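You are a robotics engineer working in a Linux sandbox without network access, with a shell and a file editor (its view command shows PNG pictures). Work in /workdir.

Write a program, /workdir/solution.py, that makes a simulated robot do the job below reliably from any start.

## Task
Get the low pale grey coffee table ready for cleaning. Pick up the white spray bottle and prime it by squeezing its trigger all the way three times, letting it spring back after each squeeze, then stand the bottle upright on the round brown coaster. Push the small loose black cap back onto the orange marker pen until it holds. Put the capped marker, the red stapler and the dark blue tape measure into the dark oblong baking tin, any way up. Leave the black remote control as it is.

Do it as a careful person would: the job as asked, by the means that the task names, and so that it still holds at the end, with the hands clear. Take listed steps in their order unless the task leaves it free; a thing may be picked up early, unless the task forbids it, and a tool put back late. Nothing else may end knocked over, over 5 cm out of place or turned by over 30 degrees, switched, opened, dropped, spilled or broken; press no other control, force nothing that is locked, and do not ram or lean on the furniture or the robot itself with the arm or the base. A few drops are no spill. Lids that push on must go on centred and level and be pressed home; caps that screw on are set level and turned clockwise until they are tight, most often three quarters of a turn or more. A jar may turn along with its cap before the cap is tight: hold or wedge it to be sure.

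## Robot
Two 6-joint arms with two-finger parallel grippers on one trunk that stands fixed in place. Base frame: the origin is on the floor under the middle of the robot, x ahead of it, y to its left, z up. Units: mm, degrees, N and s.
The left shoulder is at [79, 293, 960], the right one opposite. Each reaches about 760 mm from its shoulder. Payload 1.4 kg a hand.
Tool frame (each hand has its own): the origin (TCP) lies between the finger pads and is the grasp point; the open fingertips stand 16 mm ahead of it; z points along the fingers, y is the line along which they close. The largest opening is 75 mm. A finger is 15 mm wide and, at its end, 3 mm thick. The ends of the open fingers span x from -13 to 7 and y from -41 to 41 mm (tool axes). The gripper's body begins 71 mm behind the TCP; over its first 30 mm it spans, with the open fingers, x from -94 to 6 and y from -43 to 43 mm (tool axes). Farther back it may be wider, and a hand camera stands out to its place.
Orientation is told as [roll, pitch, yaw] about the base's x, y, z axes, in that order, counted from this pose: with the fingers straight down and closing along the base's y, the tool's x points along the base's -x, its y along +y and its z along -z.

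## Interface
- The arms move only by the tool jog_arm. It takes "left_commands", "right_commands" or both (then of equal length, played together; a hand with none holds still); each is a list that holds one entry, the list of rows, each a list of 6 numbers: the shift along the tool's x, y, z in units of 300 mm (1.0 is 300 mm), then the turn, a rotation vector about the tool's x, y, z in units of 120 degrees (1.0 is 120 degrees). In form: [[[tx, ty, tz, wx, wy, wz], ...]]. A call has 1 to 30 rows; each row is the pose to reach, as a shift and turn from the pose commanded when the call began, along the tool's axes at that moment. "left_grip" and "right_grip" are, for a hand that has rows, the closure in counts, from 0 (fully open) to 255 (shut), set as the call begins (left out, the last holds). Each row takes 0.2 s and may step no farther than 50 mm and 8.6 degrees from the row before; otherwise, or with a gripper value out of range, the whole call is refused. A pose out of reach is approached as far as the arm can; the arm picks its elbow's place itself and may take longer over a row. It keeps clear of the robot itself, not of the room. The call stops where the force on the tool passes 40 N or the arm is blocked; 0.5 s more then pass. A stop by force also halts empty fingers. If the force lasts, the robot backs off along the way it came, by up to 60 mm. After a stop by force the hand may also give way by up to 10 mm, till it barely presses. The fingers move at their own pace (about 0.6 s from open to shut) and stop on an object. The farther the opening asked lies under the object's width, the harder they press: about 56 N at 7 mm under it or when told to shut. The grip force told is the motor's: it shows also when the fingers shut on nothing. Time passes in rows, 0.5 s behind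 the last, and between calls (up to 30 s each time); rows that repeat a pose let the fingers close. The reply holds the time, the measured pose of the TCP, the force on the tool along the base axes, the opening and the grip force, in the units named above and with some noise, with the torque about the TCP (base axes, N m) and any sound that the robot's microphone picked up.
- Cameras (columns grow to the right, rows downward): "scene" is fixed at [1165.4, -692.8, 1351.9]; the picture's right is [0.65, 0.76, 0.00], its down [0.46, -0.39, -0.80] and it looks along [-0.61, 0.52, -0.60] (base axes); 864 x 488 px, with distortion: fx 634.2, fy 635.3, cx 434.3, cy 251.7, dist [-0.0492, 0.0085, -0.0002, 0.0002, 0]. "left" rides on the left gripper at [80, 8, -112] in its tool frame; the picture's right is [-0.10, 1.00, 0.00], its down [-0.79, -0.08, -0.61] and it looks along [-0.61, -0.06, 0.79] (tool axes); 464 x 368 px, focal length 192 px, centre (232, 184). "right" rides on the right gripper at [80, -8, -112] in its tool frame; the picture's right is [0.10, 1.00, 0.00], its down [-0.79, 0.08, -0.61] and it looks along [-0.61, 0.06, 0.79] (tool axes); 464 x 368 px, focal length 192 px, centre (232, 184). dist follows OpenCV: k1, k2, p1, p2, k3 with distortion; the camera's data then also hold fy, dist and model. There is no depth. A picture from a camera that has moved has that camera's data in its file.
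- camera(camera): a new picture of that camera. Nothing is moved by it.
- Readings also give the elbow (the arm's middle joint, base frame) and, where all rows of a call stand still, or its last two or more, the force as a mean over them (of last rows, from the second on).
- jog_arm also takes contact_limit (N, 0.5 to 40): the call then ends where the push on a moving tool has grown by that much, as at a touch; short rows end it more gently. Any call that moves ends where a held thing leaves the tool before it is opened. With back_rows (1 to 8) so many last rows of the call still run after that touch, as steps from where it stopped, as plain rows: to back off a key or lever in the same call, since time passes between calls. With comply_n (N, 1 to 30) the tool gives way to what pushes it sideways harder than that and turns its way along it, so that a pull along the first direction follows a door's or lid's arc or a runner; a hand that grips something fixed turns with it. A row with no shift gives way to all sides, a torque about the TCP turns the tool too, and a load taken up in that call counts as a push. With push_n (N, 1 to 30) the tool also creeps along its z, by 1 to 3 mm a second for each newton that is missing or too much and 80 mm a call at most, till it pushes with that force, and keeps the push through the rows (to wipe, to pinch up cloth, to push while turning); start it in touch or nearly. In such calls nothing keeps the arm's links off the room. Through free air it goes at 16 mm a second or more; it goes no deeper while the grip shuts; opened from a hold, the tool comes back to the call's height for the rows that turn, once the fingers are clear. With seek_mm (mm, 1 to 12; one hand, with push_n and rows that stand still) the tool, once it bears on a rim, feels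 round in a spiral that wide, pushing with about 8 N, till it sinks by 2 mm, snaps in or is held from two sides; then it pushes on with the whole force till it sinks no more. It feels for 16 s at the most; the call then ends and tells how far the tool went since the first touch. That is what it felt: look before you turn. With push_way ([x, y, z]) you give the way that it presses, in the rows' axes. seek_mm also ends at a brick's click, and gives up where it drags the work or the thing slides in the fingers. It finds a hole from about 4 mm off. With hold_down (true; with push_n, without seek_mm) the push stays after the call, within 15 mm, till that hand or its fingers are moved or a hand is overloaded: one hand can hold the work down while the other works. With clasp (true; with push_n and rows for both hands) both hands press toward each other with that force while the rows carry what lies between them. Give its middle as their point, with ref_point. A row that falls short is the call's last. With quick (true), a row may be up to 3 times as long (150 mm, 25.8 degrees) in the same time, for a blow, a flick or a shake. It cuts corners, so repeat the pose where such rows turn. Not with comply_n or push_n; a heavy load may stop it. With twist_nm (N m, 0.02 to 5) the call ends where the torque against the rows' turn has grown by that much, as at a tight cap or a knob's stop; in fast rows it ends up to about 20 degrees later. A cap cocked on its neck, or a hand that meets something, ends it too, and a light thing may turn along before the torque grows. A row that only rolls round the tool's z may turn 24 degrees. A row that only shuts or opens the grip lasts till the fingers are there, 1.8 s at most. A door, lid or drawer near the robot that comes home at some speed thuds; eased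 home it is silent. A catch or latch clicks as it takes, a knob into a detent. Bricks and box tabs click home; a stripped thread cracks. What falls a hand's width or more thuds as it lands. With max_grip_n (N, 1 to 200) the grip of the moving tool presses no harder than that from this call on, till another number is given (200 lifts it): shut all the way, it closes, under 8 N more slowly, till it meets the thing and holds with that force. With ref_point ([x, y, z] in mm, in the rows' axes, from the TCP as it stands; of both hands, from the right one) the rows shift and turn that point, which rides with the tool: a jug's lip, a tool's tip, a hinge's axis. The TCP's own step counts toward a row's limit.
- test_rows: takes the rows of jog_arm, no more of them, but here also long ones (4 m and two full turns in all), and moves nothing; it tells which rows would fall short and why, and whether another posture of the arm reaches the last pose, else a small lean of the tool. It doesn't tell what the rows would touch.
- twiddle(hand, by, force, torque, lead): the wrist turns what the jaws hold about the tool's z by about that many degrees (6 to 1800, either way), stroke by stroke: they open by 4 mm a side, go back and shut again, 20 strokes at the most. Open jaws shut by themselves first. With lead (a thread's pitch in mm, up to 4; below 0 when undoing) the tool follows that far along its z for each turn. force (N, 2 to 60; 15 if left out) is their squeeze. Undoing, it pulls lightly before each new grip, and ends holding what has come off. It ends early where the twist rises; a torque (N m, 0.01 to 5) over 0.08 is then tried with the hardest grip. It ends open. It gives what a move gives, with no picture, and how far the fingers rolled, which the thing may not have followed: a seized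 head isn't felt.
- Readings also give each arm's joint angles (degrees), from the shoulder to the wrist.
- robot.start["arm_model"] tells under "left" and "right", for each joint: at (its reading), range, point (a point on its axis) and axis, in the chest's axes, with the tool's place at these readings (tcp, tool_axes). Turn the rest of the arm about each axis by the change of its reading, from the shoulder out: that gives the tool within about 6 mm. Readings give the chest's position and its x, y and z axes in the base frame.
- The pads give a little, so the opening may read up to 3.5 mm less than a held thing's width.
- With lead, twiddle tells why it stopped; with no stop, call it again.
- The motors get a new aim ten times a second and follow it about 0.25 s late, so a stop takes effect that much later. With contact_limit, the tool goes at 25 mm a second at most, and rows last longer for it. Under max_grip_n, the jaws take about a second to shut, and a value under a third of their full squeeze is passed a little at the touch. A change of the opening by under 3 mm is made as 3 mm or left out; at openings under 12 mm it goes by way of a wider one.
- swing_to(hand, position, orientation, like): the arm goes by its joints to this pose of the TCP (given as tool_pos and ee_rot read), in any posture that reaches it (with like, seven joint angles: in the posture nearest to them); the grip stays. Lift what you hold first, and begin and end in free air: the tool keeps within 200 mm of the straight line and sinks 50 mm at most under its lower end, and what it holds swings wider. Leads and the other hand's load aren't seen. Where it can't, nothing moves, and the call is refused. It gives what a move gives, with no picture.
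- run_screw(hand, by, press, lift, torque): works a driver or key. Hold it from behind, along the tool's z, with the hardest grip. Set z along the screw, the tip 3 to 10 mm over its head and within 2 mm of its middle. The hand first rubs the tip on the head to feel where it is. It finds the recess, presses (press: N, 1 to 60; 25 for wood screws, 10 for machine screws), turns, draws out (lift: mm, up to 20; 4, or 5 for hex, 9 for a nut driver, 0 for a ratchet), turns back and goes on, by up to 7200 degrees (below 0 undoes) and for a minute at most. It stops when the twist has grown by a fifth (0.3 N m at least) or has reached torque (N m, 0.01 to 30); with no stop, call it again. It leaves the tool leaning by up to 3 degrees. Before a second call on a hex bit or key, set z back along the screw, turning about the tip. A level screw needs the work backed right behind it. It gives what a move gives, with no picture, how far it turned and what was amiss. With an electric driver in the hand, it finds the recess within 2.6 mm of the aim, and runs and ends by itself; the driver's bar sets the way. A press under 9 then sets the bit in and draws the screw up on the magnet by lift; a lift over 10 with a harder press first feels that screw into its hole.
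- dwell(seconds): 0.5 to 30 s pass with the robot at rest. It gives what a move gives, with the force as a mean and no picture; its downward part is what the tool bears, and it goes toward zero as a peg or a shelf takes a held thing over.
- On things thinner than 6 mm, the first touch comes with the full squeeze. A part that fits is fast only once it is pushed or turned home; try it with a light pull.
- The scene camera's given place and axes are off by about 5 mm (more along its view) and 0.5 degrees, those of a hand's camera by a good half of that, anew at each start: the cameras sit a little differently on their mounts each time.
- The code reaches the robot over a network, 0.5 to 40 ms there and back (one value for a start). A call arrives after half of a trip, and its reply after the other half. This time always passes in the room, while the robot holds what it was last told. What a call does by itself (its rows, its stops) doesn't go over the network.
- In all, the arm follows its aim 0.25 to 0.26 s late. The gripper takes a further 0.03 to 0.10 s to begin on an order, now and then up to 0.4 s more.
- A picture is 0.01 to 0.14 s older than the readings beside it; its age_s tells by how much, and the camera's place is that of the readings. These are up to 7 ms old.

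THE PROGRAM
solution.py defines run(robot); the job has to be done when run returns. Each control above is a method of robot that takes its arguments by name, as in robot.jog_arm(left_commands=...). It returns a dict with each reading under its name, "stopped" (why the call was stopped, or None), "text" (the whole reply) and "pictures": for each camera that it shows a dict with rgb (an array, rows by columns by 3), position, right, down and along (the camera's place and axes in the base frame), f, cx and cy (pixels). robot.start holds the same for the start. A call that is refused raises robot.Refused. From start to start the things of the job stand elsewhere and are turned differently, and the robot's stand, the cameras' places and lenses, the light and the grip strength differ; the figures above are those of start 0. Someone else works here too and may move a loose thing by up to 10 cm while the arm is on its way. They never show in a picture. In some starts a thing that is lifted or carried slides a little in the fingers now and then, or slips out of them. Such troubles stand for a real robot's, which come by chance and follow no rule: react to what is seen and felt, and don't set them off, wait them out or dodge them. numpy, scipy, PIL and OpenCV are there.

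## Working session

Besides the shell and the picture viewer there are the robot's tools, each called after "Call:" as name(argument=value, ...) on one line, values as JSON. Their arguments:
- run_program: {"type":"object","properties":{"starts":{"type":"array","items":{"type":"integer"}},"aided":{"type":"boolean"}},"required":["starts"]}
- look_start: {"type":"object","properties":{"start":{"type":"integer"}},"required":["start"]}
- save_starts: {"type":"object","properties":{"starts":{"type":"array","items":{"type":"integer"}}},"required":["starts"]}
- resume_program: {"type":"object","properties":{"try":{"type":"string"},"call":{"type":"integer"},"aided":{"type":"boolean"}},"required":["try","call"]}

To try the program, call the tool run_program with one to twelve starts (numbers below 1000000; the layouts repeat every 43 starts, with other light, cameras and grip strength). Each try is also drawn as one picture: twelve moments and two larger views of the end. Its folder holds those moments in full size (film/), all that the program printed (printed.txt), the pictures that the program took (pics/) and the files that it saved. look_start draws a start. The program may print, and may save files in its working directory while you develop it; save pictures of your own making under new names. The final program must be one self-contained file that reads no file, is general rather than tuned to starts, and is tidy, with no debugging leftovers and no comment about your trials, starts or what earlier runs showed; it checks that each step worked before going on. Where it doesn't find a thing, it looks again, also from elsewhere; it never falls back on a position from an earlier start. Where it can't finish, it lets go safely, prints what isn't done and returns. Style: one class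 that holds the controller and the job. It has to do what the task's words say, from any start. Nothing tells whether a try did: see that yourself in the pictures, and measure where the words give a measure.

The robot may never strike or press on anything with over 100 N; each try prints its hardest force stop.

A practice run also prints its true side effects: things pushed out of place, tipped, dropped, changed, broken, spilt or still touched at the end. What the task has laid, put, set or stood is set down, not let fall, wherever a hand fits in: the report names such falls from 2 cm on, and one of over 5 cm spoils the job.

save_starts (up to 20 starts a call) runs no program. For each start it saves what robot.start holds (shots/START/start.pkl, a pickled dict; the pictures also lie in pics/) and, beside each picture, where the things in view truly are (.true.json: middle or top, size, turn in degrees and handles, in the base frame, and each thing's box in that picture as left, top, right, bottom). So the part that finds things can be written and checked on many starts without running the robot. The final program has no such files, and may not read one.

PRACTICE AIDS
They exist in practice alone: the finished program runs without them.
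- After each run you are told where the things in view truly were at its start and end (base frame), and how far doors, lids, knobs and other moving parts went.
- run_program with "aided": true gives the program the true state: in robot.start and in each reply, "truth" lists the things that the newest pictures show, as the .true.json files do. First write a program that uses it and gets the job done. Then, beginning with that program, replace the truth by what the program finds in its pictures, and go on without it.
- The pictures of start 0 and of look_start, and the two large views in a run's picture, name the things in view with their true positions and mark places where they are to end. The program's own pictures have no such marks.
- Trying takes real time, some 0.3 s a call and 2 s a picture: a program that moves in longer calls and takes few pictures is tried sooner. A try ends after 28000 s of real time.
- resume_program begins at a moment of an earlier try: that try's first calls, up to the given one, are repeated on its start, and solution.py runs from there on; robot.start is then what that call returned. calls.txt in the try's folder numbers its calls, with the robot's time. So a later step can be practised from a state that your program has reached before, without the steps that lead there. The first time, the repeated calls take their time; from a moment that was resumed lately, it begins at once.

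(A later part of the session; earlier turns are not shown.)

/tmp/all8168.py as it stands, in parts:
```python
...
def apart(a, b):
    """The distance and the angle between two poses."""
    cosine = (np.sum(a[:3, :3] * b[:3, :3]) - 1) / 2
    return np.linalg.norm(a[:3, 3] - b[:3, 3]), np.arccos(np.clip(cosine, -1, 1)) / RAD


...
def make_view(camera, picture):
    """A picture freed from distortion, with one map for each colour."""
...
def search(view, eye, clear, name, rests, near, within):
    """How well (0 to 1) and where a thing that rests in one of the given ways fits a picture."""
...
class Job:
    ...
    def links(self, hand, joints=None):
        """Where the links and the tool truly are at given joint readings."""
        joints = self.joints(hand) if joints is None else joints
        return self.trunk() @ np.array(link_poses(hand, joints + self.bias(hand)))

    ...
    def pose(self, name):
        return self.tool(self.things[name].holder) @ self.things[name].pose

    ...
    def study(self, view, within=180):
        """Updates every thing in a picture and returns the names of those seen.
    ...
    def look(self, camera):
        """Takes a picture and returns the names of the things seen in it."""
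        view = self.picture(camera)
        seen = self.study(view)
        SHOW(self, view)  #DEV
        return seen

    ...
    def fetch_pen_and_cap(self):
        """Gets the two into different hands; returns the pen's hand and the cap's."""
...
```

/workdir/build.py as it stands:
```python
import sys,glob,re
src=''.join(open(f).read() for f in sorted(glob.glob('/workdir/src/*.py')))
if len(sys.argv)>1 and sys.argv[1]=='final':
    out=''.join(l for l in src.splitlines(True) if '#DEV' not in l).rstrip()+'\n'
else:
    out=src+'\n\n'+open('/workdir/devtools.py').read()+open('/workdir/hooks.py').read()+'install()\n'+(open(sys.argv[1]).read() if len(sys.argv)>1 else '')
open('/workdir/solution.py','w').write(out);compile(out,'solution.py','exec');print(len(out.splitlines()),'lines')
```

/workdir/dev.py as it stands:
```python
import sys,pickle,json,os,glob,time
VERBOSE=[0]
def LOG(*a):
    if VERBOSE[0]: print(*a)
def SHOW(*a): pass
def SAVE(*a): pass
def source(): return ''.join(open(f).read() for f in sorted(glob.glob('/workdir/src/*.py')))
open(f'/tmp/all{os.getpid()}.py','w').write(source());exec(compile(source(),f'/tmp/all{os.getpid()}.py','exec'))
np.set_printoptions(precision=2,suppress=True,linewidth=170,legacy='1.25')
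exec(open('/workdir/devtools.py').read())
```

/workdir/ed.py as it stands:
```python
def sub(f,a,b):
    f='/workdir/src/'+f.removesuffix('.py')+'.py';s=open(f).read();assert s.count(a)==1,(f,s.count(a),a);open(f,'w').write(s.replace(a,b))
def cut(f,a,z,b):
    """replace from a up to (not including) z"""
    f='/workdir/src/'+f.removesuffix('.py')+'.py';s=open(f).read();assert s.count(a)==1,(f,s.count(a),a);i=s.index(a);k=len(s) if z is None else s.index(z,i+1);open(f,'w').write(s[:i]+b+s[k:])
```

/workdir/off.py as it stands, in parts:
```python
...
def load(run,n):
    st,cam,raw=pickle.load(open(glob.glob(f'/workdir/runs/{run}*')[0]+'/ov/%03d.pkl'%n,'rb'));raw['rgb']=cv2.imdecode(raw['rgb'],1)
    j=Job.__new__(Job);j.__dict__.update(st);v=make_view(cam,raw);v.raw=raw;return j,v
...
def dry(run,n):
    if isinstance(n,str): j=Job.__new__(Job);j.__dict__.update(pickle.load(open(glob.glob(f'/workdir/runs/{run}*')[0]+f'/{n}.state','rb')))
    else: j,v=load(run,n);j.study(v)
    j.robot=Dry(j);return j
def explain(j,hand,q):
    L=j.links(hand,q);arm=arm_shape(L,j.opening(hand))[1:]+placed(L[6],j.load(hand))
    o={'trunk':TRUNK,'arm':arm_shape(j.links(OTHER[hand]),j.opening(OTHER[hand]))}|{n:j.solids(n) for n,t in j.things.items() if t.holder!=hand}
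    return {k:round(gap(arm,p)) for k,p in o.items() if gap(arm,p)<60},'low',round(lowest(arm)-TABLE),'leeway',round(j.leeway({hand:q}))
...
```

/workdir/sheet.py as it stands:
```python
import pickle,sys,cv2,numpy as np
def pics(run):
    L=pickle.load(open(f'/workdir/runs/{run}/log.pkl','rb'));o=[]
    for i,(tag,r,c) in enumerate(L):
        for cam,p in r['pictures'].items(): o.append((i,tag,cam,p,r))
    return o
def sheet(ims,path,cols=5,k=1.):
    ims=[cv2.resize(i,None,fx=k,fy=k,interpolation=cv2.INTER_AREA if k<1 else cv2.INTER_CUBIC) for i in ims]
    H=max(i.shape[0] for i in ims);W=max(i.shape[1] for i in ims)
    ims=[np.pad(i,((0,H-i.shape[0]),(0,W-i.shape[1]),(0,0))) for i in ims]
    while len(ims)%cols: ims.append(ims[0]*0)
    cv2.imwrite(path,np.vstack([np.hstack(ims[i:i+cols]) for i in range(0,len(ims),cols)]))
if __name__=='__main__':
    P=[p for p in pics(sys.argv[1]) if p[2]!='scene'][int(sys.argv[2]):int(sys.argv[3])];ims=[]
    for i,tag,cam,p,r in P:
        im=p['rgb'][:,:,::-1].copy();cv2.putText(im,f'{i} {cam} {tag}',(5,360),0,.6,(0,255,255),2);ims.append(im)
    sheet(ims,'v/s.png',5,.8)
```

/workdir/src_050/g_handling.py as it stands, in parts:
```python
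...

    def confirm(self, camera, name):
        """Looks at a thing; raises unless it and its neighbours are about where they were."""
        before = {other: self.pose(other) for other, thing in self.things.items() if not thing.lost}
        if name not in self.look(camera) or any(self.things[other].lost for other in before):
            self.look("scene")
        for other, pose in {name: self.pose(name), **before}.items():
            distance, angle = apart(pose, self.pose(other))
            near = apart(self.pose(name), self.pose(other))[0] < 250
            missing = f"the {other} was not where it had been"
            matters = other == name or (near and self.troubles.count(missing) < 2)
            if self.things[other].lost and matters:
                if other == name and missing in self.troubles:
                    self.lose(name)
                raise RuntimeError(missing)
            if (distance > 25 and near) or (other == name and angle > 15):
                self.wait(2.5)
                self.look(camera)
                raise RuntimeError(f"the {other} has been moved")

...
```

```bash
cd /workdir; cat > t_865.py <<'E'
from off import *
j=dry('051_start865',72)
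old=Job.drive
def drive(s,hand,path,pace,**k):
    print('drive',hand,len(path))
    if hand=='right':
      for q in path[::max(1,len(path)//30)]: 
        L=s.links(hand,q);print(q.round(),L[6][:3,3].round(),explain(s,hand,q))
    return old(s,hand,path,pace,**k)
Job.drive=drive
try: j.fetch_pen_and_cap()
except Halt: pass
E
timeout 300 python t_865.py
```

```text
drive left 47
drive right 68
[-30.  20. 115.  25.   0.   0.] [ 381. -475.  835.] ({}, 'low', 365, 'leeway', 60)
[-28.  22. 116.  22.  -1.  -2.] [ 390. -466.  822.] ({}, 'low', 352, 'leeway', 60)
[-27.  24. 116.  19.  -2.  -3.] [ 397. -457.  808.] ({}, 'low', 338, 'leeway', 60)
[-25.  26. 117.  16.  -4.  -5.] [ 404. -447.  795.] ({}, 'low', 325, 'leeway', 60)
[-24.  28. 117.  14.  -5.  -7.] [ 410. -437.  782.] ({}, 'low', 311, 'leeway', 60)
[-22.  31. 118.  11.  -6.  -9.] [ 415. -426.  769.] ({}, 'low', 298, 'leeway', 60)
[-21.  33. 119.   8.  -7. -10.] [ 420. -415.  756.] ({}, 'low', 285, 'leeway', 60)
[-19.  35. 119.   5.  -9. -12.] [ 423. -404.  743.] ({}, 'low', 271, 'leeway', 60)
[-18.  37. 120.   2. -10. -14.] [ 426. -392.  730.] ({}, 'low', 259, 'leeway', 60)
[-16.  39. 120.  -0. -11. -16.] [ 427. -380.  718.] ({}, 'low', 246, 'leeway', 60)
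[-15.  41. 121.  -3. -12. -17.] [ 428. -368.  705.] ({}, 'low', 233, 'leeway', 60)
[-13.  43. 122.  -6. -14. -19.] [ 428. -356.  693.] ({}, 'low', 221, 'leeway', 60)
[-12.  45. 122.  -9. -15. -21.] [ 427. -344.  681.] ({}, 'low', 209, 'leeway', 60)
[-10.  48. 123. -11. -16. -23.] [ 425. -331.  670.] ({}, 'low', 198, 'leeway', 60)
[ -9.  50. 123. -14. -17. -25.] [ 423. -319.  659.] ({}, 'low', 187, 'leeway', 60)
[ -7.  52. 124. -17. -19. -26.] [ 419. -307.  648.] ({}, 'low', 176, 'leeway', 60)
[ -6.  54. 125. -20. -20. -28.] [ 415. -295.  637.] ({}, 'low', 165, 'leeway', 60)
[ -4.  56. 125. -23. -21. -30.] [ 410. -284.  627.] ({}, 'low', 155, 'leeway', 60)
[ -3.  58. 126. -25. -22. -32.] [ 404. -272.  618.] ({}, 'low', 145, 'leeway', 60)
[ -1.  60. 126. -28. -24. -33.] [ 397. -261.  608.] ({}, 'low', 136, 'leeway', 60)
[  0.  63. 127. -31. -25. -35.] [ 389. -250.  599.] ({}, 'low', 127, 'leeway', 60)
[  2.  65. 128. -34. -26. -37.] [ 381. -240.  591.] ({}, 'low', 119, 'leeway', 60)
[  3.  67. 128. -36. -27. -39.] [ 373. -230.  583.] ({}, 'low', 111, 'leeway', 60)
[  5.  69. 129. -39. -29. -40.] [ 363. -220.  576.] ({}, 'low', 104, 'leeway', 60)
[  6.  71. 129. -42. -30. -42.] [ 353. -211.  569.] ({}, 'low', 97, 'leeway', 60)
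[  8.  73. 130. -45. -31. -44.] [ 342. -202.  562.] ({}, 'low', 91, 'leeway', 60)
[ 10.  75. 131. -48. -32. -46.] [ 331. -194.  556.] ({'stapler': 59}, 'low', 85, 'leeway', 60)
[ 11.  77. 131. -50. -34. -48.] [ 320. -187.  551.] ({'stapler': 55}, 'low', 80, 'leeway', 60)
[ 13.  80. 132. -53. -35. -49.] [ 308. -180.  546.] ({'stapler': 53, 'tin': 58}, 'low', 75, 'leeway', 58)
[ 14.  82. 132. -56. -36. -51.] [ 295. -173.  541.] ({'stapler': 49, 'tin': 58}, 'low', 71, 'leeway', 46)
[ 16.  84. 133. -59. -37. -53.] [ 283. -167.  537.] ({'trunk': 49, 'stapler': 43, 'tin': 59}, 'low', 68, 'leeway', 34)
[ 17.  86. 134. -62. -39. -55.] [ 270. -162.  534.] ({'trunk': 38, 'stapler': 38, 'tin': 58, 'cap': 59}, 'low', 65, 'leeway', 23)
[ 19.  88. 134. -64. -40. -56.] [ 257. -157.  531.] ({'trunk': 26, 'stapler': 33, 'tin': 55, 'cap': 55}, 'low', 63, 'leeway', 40)
[ 20.  90. 135. -67. -41. -58.] [ 243. -154.  529.] ({'trunk': 15, 'stapler': 29, 'tin': 52, 'cap': 52}, 'low', 61, 'leeway', 36)
```

```bash
cd /workdir; sed -n 140,330p src/g_handling.py
```

```text
                self.look(camera)
                raise RuntimeError(f"the {other} has been moved")

    def check_way(self, hand, pose, opening, *without):
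        """Raises if something has got in the way of a tool at a pose."""
        joints = self.solve(hand, pose, 3)
        if joints is None or self.room(hand, joints, opening, self.obstacles(hand, *without),
                                       self.load(hand), 16) < -2.5:
            raise RuntimeError("the hand has no room")

    def check_load(self, hand):
        """Looks how a thing now sits in a hand; it may have slid or pivoted a long way."""
        name = self.arms[hand].held
        self.loosen(name)
        views = [self.picture(camera) for camera in ("scene", hand)]
        if not any([name in self.study(view) for view in views]):
            sights = [self.sight(view, name) for view in views]
            pads = fingers(self.opening(hand) - 8)
            guesses = [held for slide in (0, 10, 20) for held in
                       shift(z=slide) @ turn(Y, range(-90, 91, 9)) @ self.things[name].pose
                       if not slide or gap(self.solids(name, held), pads, 1) < 0]
            votes = [support(name, self.tool(hand) @ held, in_hand(held), sights)
                     for held in guesses]
            held = guesses[np.argmax(votes)]
            LOG('pivot', name, round(max(votes),2), apart(held, self.things[name].pose))  #DEV
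            if max(votes) > 0.15:
                self.register(name, held, in_hand(held), hand)
                for view in views:
                    self.study(view)
        for view in views: SHOW(self, view)  #DEV

    def grasp(self, name, hand, grip):
        """Closes a hand on a thing, after looking at it twice on the way in."""
        arm = self.arms[hand]
        self.make_way(OTHER[hand], self.solve(hand, self.pose(name) @ grip.entry))
        self.set_grip(hand, grip.opening)
        self.move(hand, self.pose(name) @ grip.entry @ shift(z=-STAND_OFF))
        self.loosen(name)
        for back, pace, within in ((38, 12, 3), (18, 8, 1.8)):
            self.confirm(hand, name)
            self.check_way(hand, self.pose(name) @ grip.entry, grip.opening, name)
            self.glide(hand, self.pose(name) @ grip.entry @ shift(z=-back), pace, within)
        self.line(hand, self.pose(name) @ grip.entry, 5)
        held = inverse(self.tool(hand)) @ self.pose(name) @ grip.entry @ inverse(grip.pose)
        LOG('take', name, hand, 'off', to_twist(held @ grip.pose), 'grip', to_twist(grip.pose).round())  #DEV
        if apart(held, inverse(grip.pose))[0] > 7:
            raise self.mishap(hand, f"the fingers didn't get round the {name}")
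        self.things[name].handled = True
        self.set_grip(hand, 0)
        LOG('width', self.opening(hand), grip.width, self.reply[hand+'_grip_force'])  #DEV
        if abs(self.opening(hand) + 1 - grip.width) > 5:
            self.set_grip(hand, grip.opening)
            self.lose(name)
            raise self.mishap(hand, f"the fingers missed the {name}")
        held = shift(y=-(held @ grip.pose)[1, 3]) @ held
        arm.held, arm.width = name, self.opening(hand)
        arm.rest = way_of_resting(name, self.pose(name))
        self.register(name, held, in_hand(held), hand)

    def take(self, name, hand, grip):
        """Lifts a thing a little. One that slides far in the fingers is set down again."""
        self.grasp(name, hand, grip)
        self.glide(hand, shift(z=25) @ self.tool(hand), 8, 10)
        if name not in self.look(hand) and name != "cap":
            before = self.hold(hand).pose
            self.check_load(hand)
            if apart(before, self.hold(hand).pose)[0] > 12:
                self.sink(hand)
                raise RuntimeError(f"the {name} slid in the fingers")

    def lay(self, hand, target, base=None):
        """Sets a held thing down at a pose, given in the axes of a base if there is one."""
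        arm, name = self.arms[hand], self.arms[hand].held

        def above(height):
            frame = self.pose(base) if base else np.eye(4)
            return shift(z=height) @ frame @ target @ inverse(self.things[name].pose)

        self.make_way(OTHER[hand], self.solve(hand, above(0)))
        self.move(hand, above(DESCENTS[base][0]))
        before = above(0)
        self.check_load(hand)
        if base and self.things[base].lost:
            self.look("scene")
        # A base that is found in its place time after time merely doesn't show from here.
        moved = f"the {base or name} has moved"
        missing = base and self.things[base].lost and self.troubles.count(moved) < 4
        if missing or apart(before, above(0))[0] > 25:
            raise RuntimeError(moved)
        self.check_way(hand, above(0), arm.width + RELEASE, base if base == "coaster" else name)
        self.glide(hand, above(DESCENTS[base][1]), 10, 3)
        self.line(hand, above(-4), 4)
        LOG('lay', name, hand, 'off', to_twist(inverse(above(0)) @ self.tool(hand)))  #DEV
        if self.tool(hand)[2, 3] > above(18)[2, 3]:
            raise self.mishap(hand, f"the {name} met something on its way down")
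        self.release(hand)

    def sink(self, hand):
        """Lowers a held thing straight to the table, and lets go."""
        height = lowest(self.solids(self.arms[hand].held)) - TABLE
        self.line(hand, shift(z=-height - 3) @ self.tool(hand), 5)
        self.release(hand)

    def release(self, hand):
        self.relax(hand)
        self.let_go(hand, 6)
        self.set_grip(hand, self.arms[hand].width + RELEASE)
        self.glide(hand, self.tool(hand) @ shift(z=-STAND_OFF), 12)

    def put_aside(self, hand, kept_free=()):
        """Lays a held thing on a free place of the table, well within reach."""
        arm = self.arms[hand]
        spots = self.spots(arm.held, arm.rest, kept_free)
        costs = np.linalg.norm(spots[:, :2, 3] - MIDDLE, axis=1) / 80
        cost, pose = self.lays(hand, self.hold(hand), arm.held, costs, spots, 100)
        if cost == np.inf:
            raise RuntimeError(f"no free place for the {arm.held}")
        self.lay(hand, pose)

    def clear_beside(self, name):
        """Moves aside one of the job's loose things that keeps the hands from another.

        If none does, a cap may still be raked in.
        """
        for other in ("pen", "cap", "marker", "stapler", "tape"):
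            if other != name and other in self.things and not self.things[other].holder:
                cost, hand, grip = self.best_take(name, any_grip, other)
                cost, *choice = self.best_take(other, any_grip) if cost < np.inf else (cost,)
                if cost < np.inf:
                    joints = self.readings_for(hand, self.pose(name) @ grip.entry)
                    kept_free = arm_shape(self.links(hand, joints), 75)
                    self.take(other, *choice)
                    return self.put_aside(choice[0], kept_free)
        if name != "cap":
            raise RuntimeError(f"no way to get hold of the {name}")
        return self.rake_cap()

    def relay(self, name, purpose):
        """Shifts a thing on the table: to where it can be taken for a purpose, or else nearer."""
        relayer, hand = self.relayer(name, purpose), self.things[name].holder
        if not hand:
            cost, hand, grip = self.best_take(name, lambda *way: relayer(*way)[0])
            if cost == np.inf:
                cost, hand, grip = self.best_take(name, any_grip)
            if cost == np.inf:
                busy = any(arm.held for arm in self.arms.values())
                return self.empty_hands() if busy else self.clear_beside(name)
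            self.take(name, hand, grip)
        cost, pose = relayer(hand, self.hold(hand), 60)
        LOG('relay', name, round(cost,2))  #DEV
        if cost < np.inf:
            self.lay(hand, pose)
        else:
            self.put_aside(hand)
        self.look(hand)

    def ready(self, name, purpose):
        """Sees to it that a hand can take a thing for a purpose; returns the hand and the grip."""
        for shifts_left in (3, 2, 1, 0):
            if not self.things[name].holder:
                cost, *choice = self.best_take(name, purpose)
                LOG('ready', name, round(cost,2))  #DEV
                if cost < np.inf:
                    return choice
            if shifts_left:
                self.relay(name, purpose)
        raise RuntimeError(f"no good way to hold the {name}")

    def empty_hands(self):
        """Lays whatever the hands hold on the table."""
        for hand, arm in self.arms.items():
            if arm.held:
                self.put_aside(hand)

    def sink_loads(self):
        """The last resort to get the hands empty."""
        for hand, arm in self.arms.items():
            if arm.held:
                self.sink(hand)

    def serves(self, name, purpose):
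        """Whether a thing is held in a way that serves a purpose well enough."""
        holder = self.things[name].holder
        return holder and purpose(holder, self.hold(holder), 60) < 8

    def fetch(self, name, purpose):
        """Gets a thing into a hand in a way that serves a purpose; returns the hand."""
        if not self.serves(name, purpose):
            self.take(name, *self.ready(name, purpose))
        return self.things[name].holder
```

```bash
cd /workdir; sed -n 165,301p src/e_belief.py; cat src/k_job.py
```

```text
        covers, neighbours = [(placed(back, TRUNK)[0], 10)], []
        for hand in SIDE:
            parts = arm_shape(back @ self.links(hand), self.opening(hand))
            if hand == view.camera:
                covers += [(part, 0.7) for part in [parts[4], *parts[-6:]]]
            elif name in self.things and self.things[name].holder == hand:
                covers += [(part, 1) for part in parts[-6::3]]
                neighbours += [(part, 4) for part in parts[:-6] + parts[-5:-3] + parts[-2:]]
            else:
                covers += [(part, 10) for part in parts[:-6]] + [(part, 3) for part in parts[-6:]]
        poses = {other: self.pose(other) for other in self.things if other != name}
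        poses.update({other: self.pose("tin") @ pose for other, pose in self.packed.items()})
        for other, pose in poses.items():
            (covers if other == "pen" else neighbours).extend(
                (part, 1.5) for part in placed(back @ pose, SHAPES[other]))
        # What lies behind a thing matters only if the thing has no strong colour.
        faint = main_part(name).colour in ("dark", "brown")
        depth = (back @ self.pose(name))[2, 3] if name in self.things and not faint else np.inf
        covers += [(part, margin) for part, margin in neighbours if part.centre[2] < depth]
        clear = clear_of(view, covers)
        if view.camera in SIDE:
            clear[290:] = False
        return clear

    def match(self, view, name):
        """Fits a known thing to a picture: True if it is there, False if it is
        plainly not, None if the picture doesn't tell."""
        thing, pose, eye = self.things[name], self.pose(name), self.eye(view.camera)
        if thing.astray:
            return False
        if name == "tin" and unit(eye[:3, 3] - carry(pose, 69 * Z))[2] < 0.3:
            return None  # Its mouth is seen edge-on.
        rates = self.rates(thing.holder, pose) - self.rates(view.camera, pose)
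        rates[:, self.slot[name]] += np.eye(6)
        rates[:, self.slot[view.camera, "mount"]] -= lever(eye, pose)
        spread, clear = rates @ self.spread @ rates.T, self.clear_view(view, name)
        fits = [fit_shape(view, shapes[name], inverse(eye) @ pose, spread, clear, name)
                for shapes in (SHAPES, EDGES) if name in shapes]
        fit = max(filter(None, fits), key=lambda fit: fit.quality, default=None)
        LOG('match', view.camera, name, fit and (round(fit.quality,2), round(fit.shown,2), round(fit.surprise,1)))  #DEV
        if is_sound(fit, 0.12 if name == "cap" and thing.holder else 0.3):
            self.correct(rates, fit.weight, fit.pull)
            thing.sightings, thing.lost = thing.sightings + 1, False
            return True
        if fit and fit.shown > (0.35 if name == "tin" else 0.6):
            if fit.quality < 0.45 * ramp(fit.shown, 0.15, 0.6) or fit.surprise > 20:
                return False
        return None

    def match_fingers(self, view):
        """Learns from a hand's own fingers how its camera sits."""
        eye, tool = self.eye(view.camera), self.tool(view.camera)
        rates = np.zeros((6, len(self.error)))
        rates[:, self.slot[view.camera, "mount"]] = -lever(eye, tool)
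        fit = fit_shape(view, fingers(self.opening(view.camera)), inverse(eye) @ tool,
                        rates @ self.spread @ rates.T, clear_of(view, []))
        LOG('match', view.camera, 'fingers', fit and (round(fit.quality,2), round(fit.shown,2), round(fit.surprise,1)))  #DEV
        if fit and fit.quality > 0.85 and fit.surprise < 20:
            self.correct(rates, fit.weight, fit.pull)

    def seek(self, view, name, within):
        """Searches a picture for a thing on the table, round where it last was."""
        known = self.things.get(name)
        rests = RESTS[name] if known and known.handled else RESTS[name][:1]
        near, within = (self.pose(name)[:2, 3], within) if known else (0, np.inf)
        score, pose = search(*self.sight(view, name), name, rests, near, within)
        LOG('seek', view.camera, name, round(score,2), None if pose is None else (pose[:3,3].round(), round(heading(pose[:2,0]+pose[:2,2]))))  #DEV
        if known and score > 0.5:
            pose = min(pose @ turn(Z, range(0, 360, SYMMETRY.get(name, 360))),
                       key=lambda twin: apart(twin, known.pose)[1])
            if np.max(apart(pose, known.pose)) <= 12:
                known.lost = known.astray = False
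        if score < SURE_ENOUGH.get(name, 0.72):
            return False
        self.register(name, pose, on_table(name, pose, 12, 6))
        self.things[name].lead = 0
        self.match(view, name)
        return True

    def sight(self, view, name):
        return view, self.eye(view.camera), self.clear_view(view, name)

    def loosen(self, name):
        """Allows for a thing's having moved on the table, or slid in the fingers."""
        thing = self.things[name]
        if thing.holder:
            self.register(name, thing.pose, in_hand(thing.pose), thing.holder)
        else:
            pose = settled(name, thing.pose)
            self.register(name, pose, on_table(name, pose, 10, 5))

    def recover(self, view, name, within):
        """Looks round the place of a thing that isn't there; returns whether it was found."""
        # The tin seldom shows whole, as a search needs it; a looser fit follows a nudge.
        if name == "tin" and not self.things[name].lost:
            self.loosen(name)
            if self.match(view, name):
                return True
        self.things[name].lost = True
        return self.seek(view, name, within)

    def find_nib(self, view):
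        """Turns the pen end for end if it has fitted the last pictures plainly better so."""
        _, eye, clear = self.sight(view, "pen")
        seen, flip = inverse(eye) @ self.pose("pen"), shift(z=-9) @ turn(X, 180)
        spread = np.diag([1.0, 1, 0, 1, 1, 6])
        fit, flipped = (fit_shape(view, SHAPES["pen"], pose, spread, clear, "pen")
                        for pose in (seen, seen @ flip))
        pen = self.things["pen"]
        if fit and flipped:
            pen.lead = min(pen.lead + fit.quality - flipped.quality, 0.35)
            LOG('nib', round(fit.quality - flipped.quality, 2), round(pen.lead, 2))  #DEV
        if pen.lead < -0.11:
            LOG('nib flipped')  #DEV
            pen.pose, pen.lead = pen.pose @ flip, -pen.lead
            self.loosen("pen")
            self.match(view, "pen")

    def study(self, view, within=180):
        """Updates every thing in a picture and returns the names of those seen.

        One that is plainly not at its place is sought within a distance of it.
        """
        verdicts = dict.fromkeys(self.things)
        for _ in range(2):
            for name in SHAPES:
                if name in verdicts and not verdicts[name]:
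                    verdicts[name] = self.match(view, name)
            if not any(verdicts.values()):
                break
        for name, verdict in verdicts.items():
            if verdict is False and within and not self.things[name].holder:
                verdicts[name] = self.recover(view, name, within)
        if verdicts.get("pen") and view.camera != OTHER.get(self.things["pen"].holder):
            self.find_nib(view)
        return {name for name, verdict in verdicts.items() if verdict}

    # The job.

    def withdraw(self):
        """Draws the hands back from whatever they were at."""
        if {arm.held for arm in self.arms.values()} == {"pen", "cap"}:
            aside, away = self.seating()
            if aside < 30 and away < 50:
                self.draw_cap_back(60)
        for hand, arm in sorted(self.arms.items(), key=lambda entry: entry[1].held is not None):
            tool, obstacles, load = self.tool(hand), self.obstacles(hand), self.load(hand)

            def room(pose):
                joints = self.solve(hand, pose, 3)
                return -np.inf if joints is None else min(
                    20, self.room(hand, joints, self.opening(hand), obstacles, load))

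            goal = max([shift(z=way) @ tool if arm.held else tool @ shift(z=-way)
                        for way in (0, 25, 50, 75, 100)], key=room)
            if apart(tool, goal)[0] > 1:
                arm.sag = np.zeros(6)
                self.line(hand, goal, 10)

    def look_about(self):
        """Finds out anew where things are, but for those already sought in vain."""
        self.look("scene")
        for name, thing in list(self.things.items()):
            if thing.lost and not thing.sought:
                self.find(name)

    def attempt(self, step, tries=ATTEMPTS):
        """Does a step, looking about and starting it anew after any mishap."""
        for mishaps in range(tries):
            for action in [self.withdraw, self.look_about] * (mishaps > 0) + [step]:
                try:
                    action()
                    if action is step:
                        return True
                except Exception as trouble:
                    self.troubles.append(str(trouble))
                    LOG('TROUBLE', trouble if isinstance(trouble, RuntimeError) else 'BUG ' + repr(trouble), [(f.name,f.lineno) for f in traceback.extract_tb(trouble.__traceback__)[1:]])  #DEV
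        return False

    def clear_hands(self):
        self.withdraw()
        for hand in SIDE:
            self.park(hand)

    def check_bottle(self):
        """Makes sure that the bottle still stands on the coaster."""
        self.clear_hands()
        self.look("scene")
        self.stand_bottle(ON_COASTER)

    def perform(self, step, tries):
        """Does a step; if that fails for good, it leaves the hands empty and returns False."""
        done = self.attempt(step, tries)
        if not done and not self.attempt(self.empty_hands, 4):
            self.attempt(self.sink_loads, 2)
        return done

    def run(self):
        steps = {"prime the bottle": self.prime_bottle,
                 "stand the bottle on the coaster": self.stand_bottle,
                 "cap the pen": self.cap_pen,
                 "put the marker in the tin": lambda: self.stow("marker"),
                 "put the stapler in the tin": lambda: self.stow("stapler"),
                 "put the tape measure in the tin": lambda: self.stow("tape"),
                 "leave the bottle on the coaster": self.check_bottle}
        undone = list(steps)
        if self.attempt(self.survey):
            for tries in (ATTEMPTS, ATTEMPTS // 2):
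                for title in list(undone):
                    CHECK(self, title.split()[0] + title.split()[2])  #DEV
                    if self.perform(steps[title], tries):
                        undone.remove(title)
        self.attempt(self.clear_hands)
        if self.troubles:
            print("Mishaps:", "; ".join(dict.fromkeys(self.troubles)))
        print("Not done: " + "; ".join(undone) if undone else "The job is done.")


def run(robot):
    Job(robot).run()
```

```bash
cd /workdir; ls runs/054_start865/pics | tail -4; cat > t_865c.py <<'E'
from off import *
import json,glob
from PIL import Image
j,v=load('051_start865',73)
print('tin',j.pose('tin')[:3,3].round())
print(j.study(v))
f=sorted(glob.glob('runs/054_start865/pics/*scene.png'))[-1]
raw=json.load(open(f[:-4]+'.json'));raw['rgb']=np.array(Image.open(f).convert('RGB'))
print({k:v for k,v in raw.items() if k!='rgb'})
v=make_view('scene',raw)
print(j.study(v));print('tin',j.pose('tin')[:3,3].round(),j.things['tin'].lost)
E
timeout 200 python t_865c.py
```

```text
198_scene.json
198_scene.png
tin [323.  39. 453.]
{'pen', 'cap'}
{'position': [923.4, -52.9, 1132.1], 'right': [0.0176, 0.9998, 0.0], 'down': [0.6886, -0.0122, -0.725], 'along': [-0.7249, 0.0128, -0.6887], 'f': 536.3, 'cx': 434.3, 'cy': 251.7, 'fy': 537.1, 'dist': [-0.0492, 0.0085, -0.0002, 0.0002, 0], 'model': 'radial', 'age_s': 0.04}
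{'pen', 'coaster', 'remote', 'tape', 'stapler', 'bottle'}
tin [323.  39. 452.] True
```

```bash
cd /workdir; for d in runs/05[01]_*; do echo "== $d  scene pics: $(grep -c 'PIC.*scene' $d/log.txt)"; awk '/outcome/{s=NR} {a[NR]=$0} END{for(i=s;i<=NR;i++) if(a[i]~/seek scene|TROUBLE/) print substr(a[i],1,110)}' $d/log.txt | head -12; done
```

```text
== runs/050_start204  scene pics: 25
  89.8 TROUBLE the arm can't follow its path [('prime_bottle', 2023), ('move', 1347), ('drive', 1234), ('send'
 260.9 TROUBLE the fingers didn't get round the cap [('cap_pen', 2375), ('fetch_pen_and_cap', 2170), ('fetch',
 267.8 TROUBLE the hand has no room [('cap_pen', 2375), ('fetch_pen_and_cap', 2170), ('fetch', 1910), ('take',
== runs/050_start73  scene pics: 21
  67.4 TROUBLE the bottle was not where it had been [('prime_bottle', 2015), ('fetch', 1910), ('take', 1783), 
  75.9 TROUBLE the hand has no room [('prime_bottle', 2015), ('fetch', 1910), ('take', 1783), ('grasp', 1762),
== runs/050_start74  scene pics: 22
== runs/050_start76  scene pics: 21
== runs/050_start77  scene pics: 17
 165.8 TROUBLE the pen has been moved [('cap_pen', 2375), ('fetch_pen_and_cap', 2170), ('fetch', 1910), ('take
== runs/050_start78  scene pics: 18
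== runs/050_start79  scene pics: 17
== runs/050_start80  scene pics: 28
== runs/050_start81  scene pics: 25
 111.1 seek scene cap 1.02 (array([321.,  34., 468.]), 0)
 187.6 TROUBLE a pose is out of reach [('cap_pen', 2379), ('line_up', 2292), ('line', 1247)]
 253.8 TROUBLE the pen has been moved [('cap_pen', 2375), ('fetch_pen_and_cap', 2170), ('fetch', 1910), ('take
== runs/050_start82  scene pics: 14
== runs/050_start83  scene pics: 16
== runs/050_start84  scene pics: 14
== runs/051_start860  scene pics: 17
== runs/051_start861  scene pics: 18
== runs/051_start862  scene pics: 21
 172.5 seek scene tin 0.67 (array([283., 243., 452.]), -3)
 172.5 TROUBLE the tin was not where it had been [('cap_pen', 2373), ('fetch_pen_and_cap', 2168), ('fetch', 19
 174.7 seek scene tin 0.58 (array([297., 243., 452.]), -3)
 177.0 seek scene tin 0.55 (array([298., 243., 452.]), -3)
 177.0 seek scene tin 0.55 (array([298., 243., 452.]), -3)
== runs/051_start863  scene pics: 22
 344.6 TROUBLE the stapler has been moved [('<lambda>', 2532), ('stow', 2456), ('fetch', 1910), ('ready', 1887
== runs/051_start864  scene pics: 16
== runs/051_start865  scene pics: 24
  34.8 seek scene bottle 0.12 (array([647., -52., 452.]), -89)
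 247.3 seek scene tin 0.82 (array([364., -11., 452.]), 103)
== runs/051_start866  scene pics: 16
== runs/051_start867  scene pics: 18
 123.3 seek scene cap 0.73 (array([319., -14., 468.]), 1)
 126.9 seek scene cap 0.74 (array([320., -11., 468.]), 1)
 270.9 TROUBLE the stapler has been moved [('<lambda>', 2532), ('stow', 2456), ('fetch', 1910), ('take', 1783)
== runs/051_start868  scene pics: 16
 155.5 TROUBLE the pen has been moved [('cap_pen', 2373), ('fetch_pen_and_cap', 2168), ('fetch', 1910), ('take
== runs/051_start869  scene pics: 26
 350.5 TROUBLE the hand has no room [('<lambda>', 2532), ('stow', 2460), ('lay', 1811), ('check_way', 1730)]
== runs/051_start870  scene pics: 14
== runs/051_start871  scene pics: 18
```

```bash
cd /workdir; grep -n "tin\|TROUBLE\|PIC" runs/051_start862/log.txt | awk '$2>165 && $2<200' | cut -c1-150 | head -70; cat runs/051_start862/printed.txt; cat ends2.py
```

```text
573: 172.5 match left tin None
581: 172.5 match left tin None
586: 172.5 PIC 32 left
587: 172.5 match scene tin (0.29, 0.69, 0.0)
595: 172.5 match scene tin (0.29, 0.69, 0.0)
599: 172.5 match scene tin (0.37, 0.68, 1.4)
600: 172.5 seek scene tin 0.67 (array([283., 243., 452.]), -3)
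601: 172.5 PIC 33 scene
602: 172.5 TROUBLE the tin was not where it had been [('cap_pen', 2373), ('fetch_pen_and_cap', 2168), ('fetch', 1910), ('take', 1783), ('grasp', 1761)
603: 174.7 match scene tin (0.26, 0.7, 0.5)
611: 174.7 match scene tin (0.32, 0.68, 2.2)
615: 174.7 seek scene tin 0.58 (array([297., 243., 452.]), -3)
616: 174.7 PIC 34 scene
617: 177.0 match scene tin (0.31, 0.67, 1.6)
625: 177.0 match scene tin (0.37, 0.68, 1.9)
629: 177.0 seek scene tin 0.55 (array([298., 243., 452.]), -3)
630: 177.0 seek scene tin 0.55 (array([298., 243., 452.]), -3)
631: 177.0 PIC 35 scene
632: 182.8 match left tin None
640: 182.8 match left tin None
644: 182.8 seek left tin 0.16 (array([772., 468., 452.]), 90)
645: 182.8 PIC 36 left
646: 186.4 match left tin (0.32, 0.49, 12.6)
654: 186.4 match left tin (0.3, 0.49, 13.1)
657: 186.4 seek left tin 0 None
658: 186.4 seek left tin 0 None
659: 186.4 PIC 37 left
660: 190.0 match left tin (0.4, 0.74, 12.6)
668: 190.0 match left tin (0.39, 0.73, 14.5)
670: 190.0 seek left tin 0 None
671: 190.0 seek left tin 0.25 (array([765., 280., 452.]), 83)
672: 190.0 PIC 38 left
673: 194.2 match left tin (0.46, 1.0, 14.1)
681: 194.2 match left tin (0.46, 1.0, 14.3)
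684: 194.2 seek left tin 0.78 (array([287., 243., 452.]), -4)
685: 194.2 match left tin (0.99, 0.74, 0.3)
686: 194.2 PIC 39 left
Mishaps: the tin was not where it had been
The job is done.
import sys,glob,cv2,numpy as np
ims=[]
for d in sorted(glob.glob(f'/workdir/runs/{sys.argv[1]}_*')):
    fs=sorted(f for f in glob.glob(d+'/pics/*.png') if 'scene' not in f)
    for k in map(int,sys.argv[2:] or [1]):
        c=cv2.imread(fs[-k]);c=np.clip(255*(c/255.)**.7,0,255).astype(np.uint8);cv2.putText(c,d.split('_')[-1]+' '+fs[-k].split('/')[-1],(5,22),0,.6,(0,255,255),2);ims.append(c)
while len(ims)%4: ims.append(ims[0]*0)
cv2.imwrite('/workdir/v/o.jpg',np.vstack([np.hstack(ims[i:i+4]) for i in range(0,len(ims),4)]))
```

```bash
cd /workdir; python - <<'E'
from ed import *
sub('g_handling','''        if name not in self.look(camera) or any(self.things[other].lost for other in before):
            self.look("scene")
        for other, pose in {name: self.pose(name), **before}.items():
            distance, angle = apart(pose, self.pose(other))
            near = apart(self.pose(name), self.pose(other))[0] < 250
''','''        unseen = {name, *before} - self.look(camera)
        if any(self.things[other].lost or self.are_near(name, other) for other in unseen):
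            self.look("scene")
        for other, pose in {name: self.pose(name), **before}.items():
            distance, angle = apart(pose, self.pose(other))
            near = self.are_near(name, other)
''')
sub('g_handling','''    def confirm(self, camera, name):''','''    def are_near(self, name, other):
        return apart(self.pose(name), self.pose(other))[0] < 250

    def confirm(self, camera, name):''')
E
sed -n '/def are_near/,/def check_way/p' src/g_handling.py; python build.py; wc -l solution.py; timeout 280 python t_job.py 1 5 | tail -5; python ends2.py 051 1
```

```text
    def are_near(self, name, other):
        return apart(self.pose(name), self.pose(other))[0] < 250

    def confirm(self, camera, name):
        """Looks at a thing; raises unless it and its neighbours are about where they were."""
        before = {other: self.pose(other) for other, thing in self.things.items() if not thing.lost}
        unseen = {name, *before} - self.look(camera)
        if any(self.things[other].lost or self.are_near(name, other) for other in unseen):
            self.look("scene")
        for other, pose in {name: self.pose(name), **before}.items():
            distance, angle = apart(pose, self.pose(other))
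            near = self.are_near(name, other)
            missing = f"the {other} was not where it had been"
            matters = other == name or (near and self.troubles.count(missing) < 2)
            if self.things[other].lost and matters:
                if other == name and missing in self.troubles:
                    self.lose(name)
                raise RuntimeError(missing)
            if (distance > 25 and near) or (other == name and angle > 15):
                self.wait(2.5)
                self.look(camera)
                raise RuntimeError(f"the {other} has been moved")

    def check_way(self, hand, pose, opening, *without):
2621 lines
2621 solution.py
 5  46s botL penR penL capR staR tapL   
```

View /workdir/v/o.jpg

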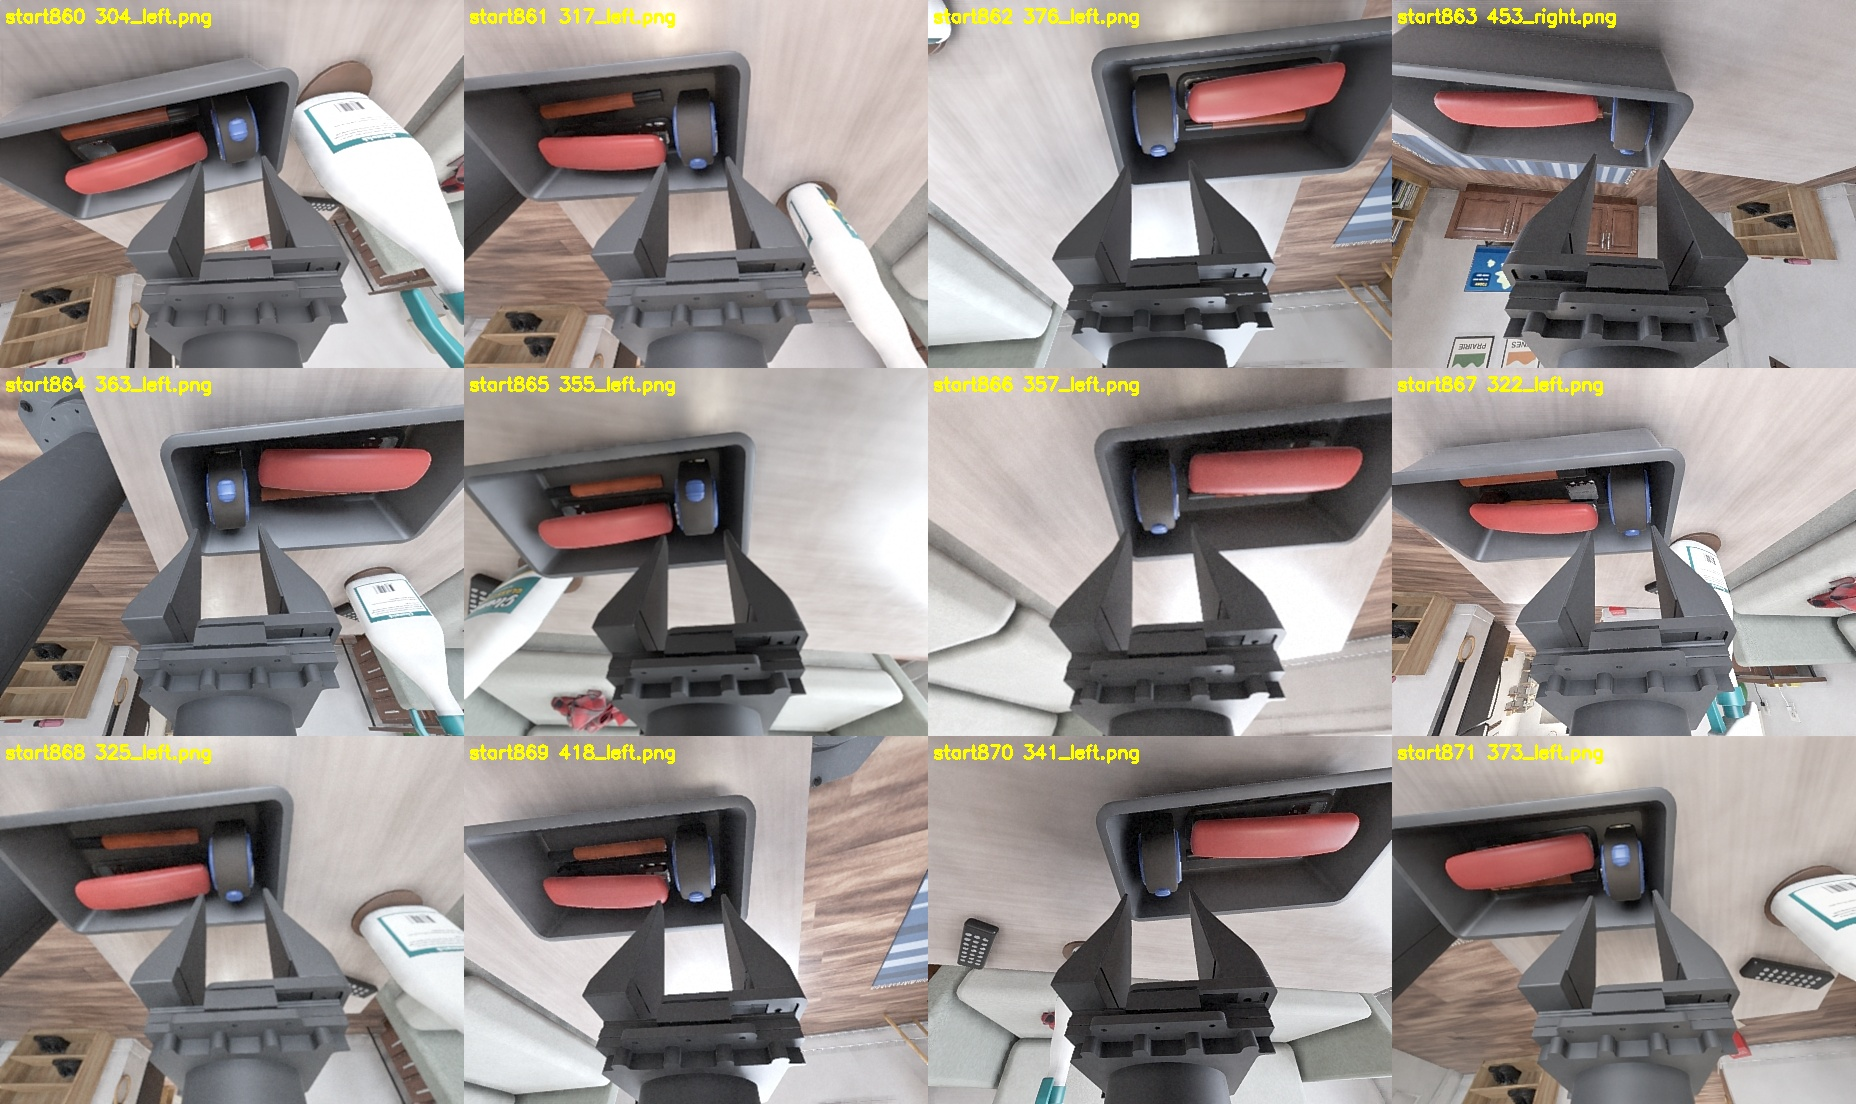

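```bash
cd /workdir; for s in 866 870; do grep -n "lay marker" -A40 runs/051_start$s/log.txt | grep -m1 PIC; done; python - <<'E'
import re,cv2,numpy as np,glob
ims=[]
for s in (866,870):
    L=open(f'/workdir/runs/051_start{s}/log.txt').read().split('lay marker')[1]
    n=int(re.search(r'PIC (\d+)',L).group(1))
    ims.append(cv2.imread(glob.glob(f'/workdir/runs/051_start{s}/ov/%03d*.jpg'%n)[0]) if glob.glob(f'/workdir/runs/051_start{s}/ov/%03d*.jpg'%n) else None)
    print(s,n,glob.glob(f'/workdir/runs/051_start{s}/ov/%03d*'%n))
if all(i is not None for i in ims): cv2.imwrite('/workdir/v/o.jpg',np.hstack(ims))
E
```

```text
904- 232.7 PIC 47 scene
833- 239.9 PIC 44 scene
866 47 ['/workdir/runs/051_start866/ov/047.jpg', '/workdir/runs/051_start866/ov/047.pkl']
870 44 ['/workdir/runs/051_start870/ov/044.jpg', '/workdir/runs/051_start870/ov/044.pkl']
```

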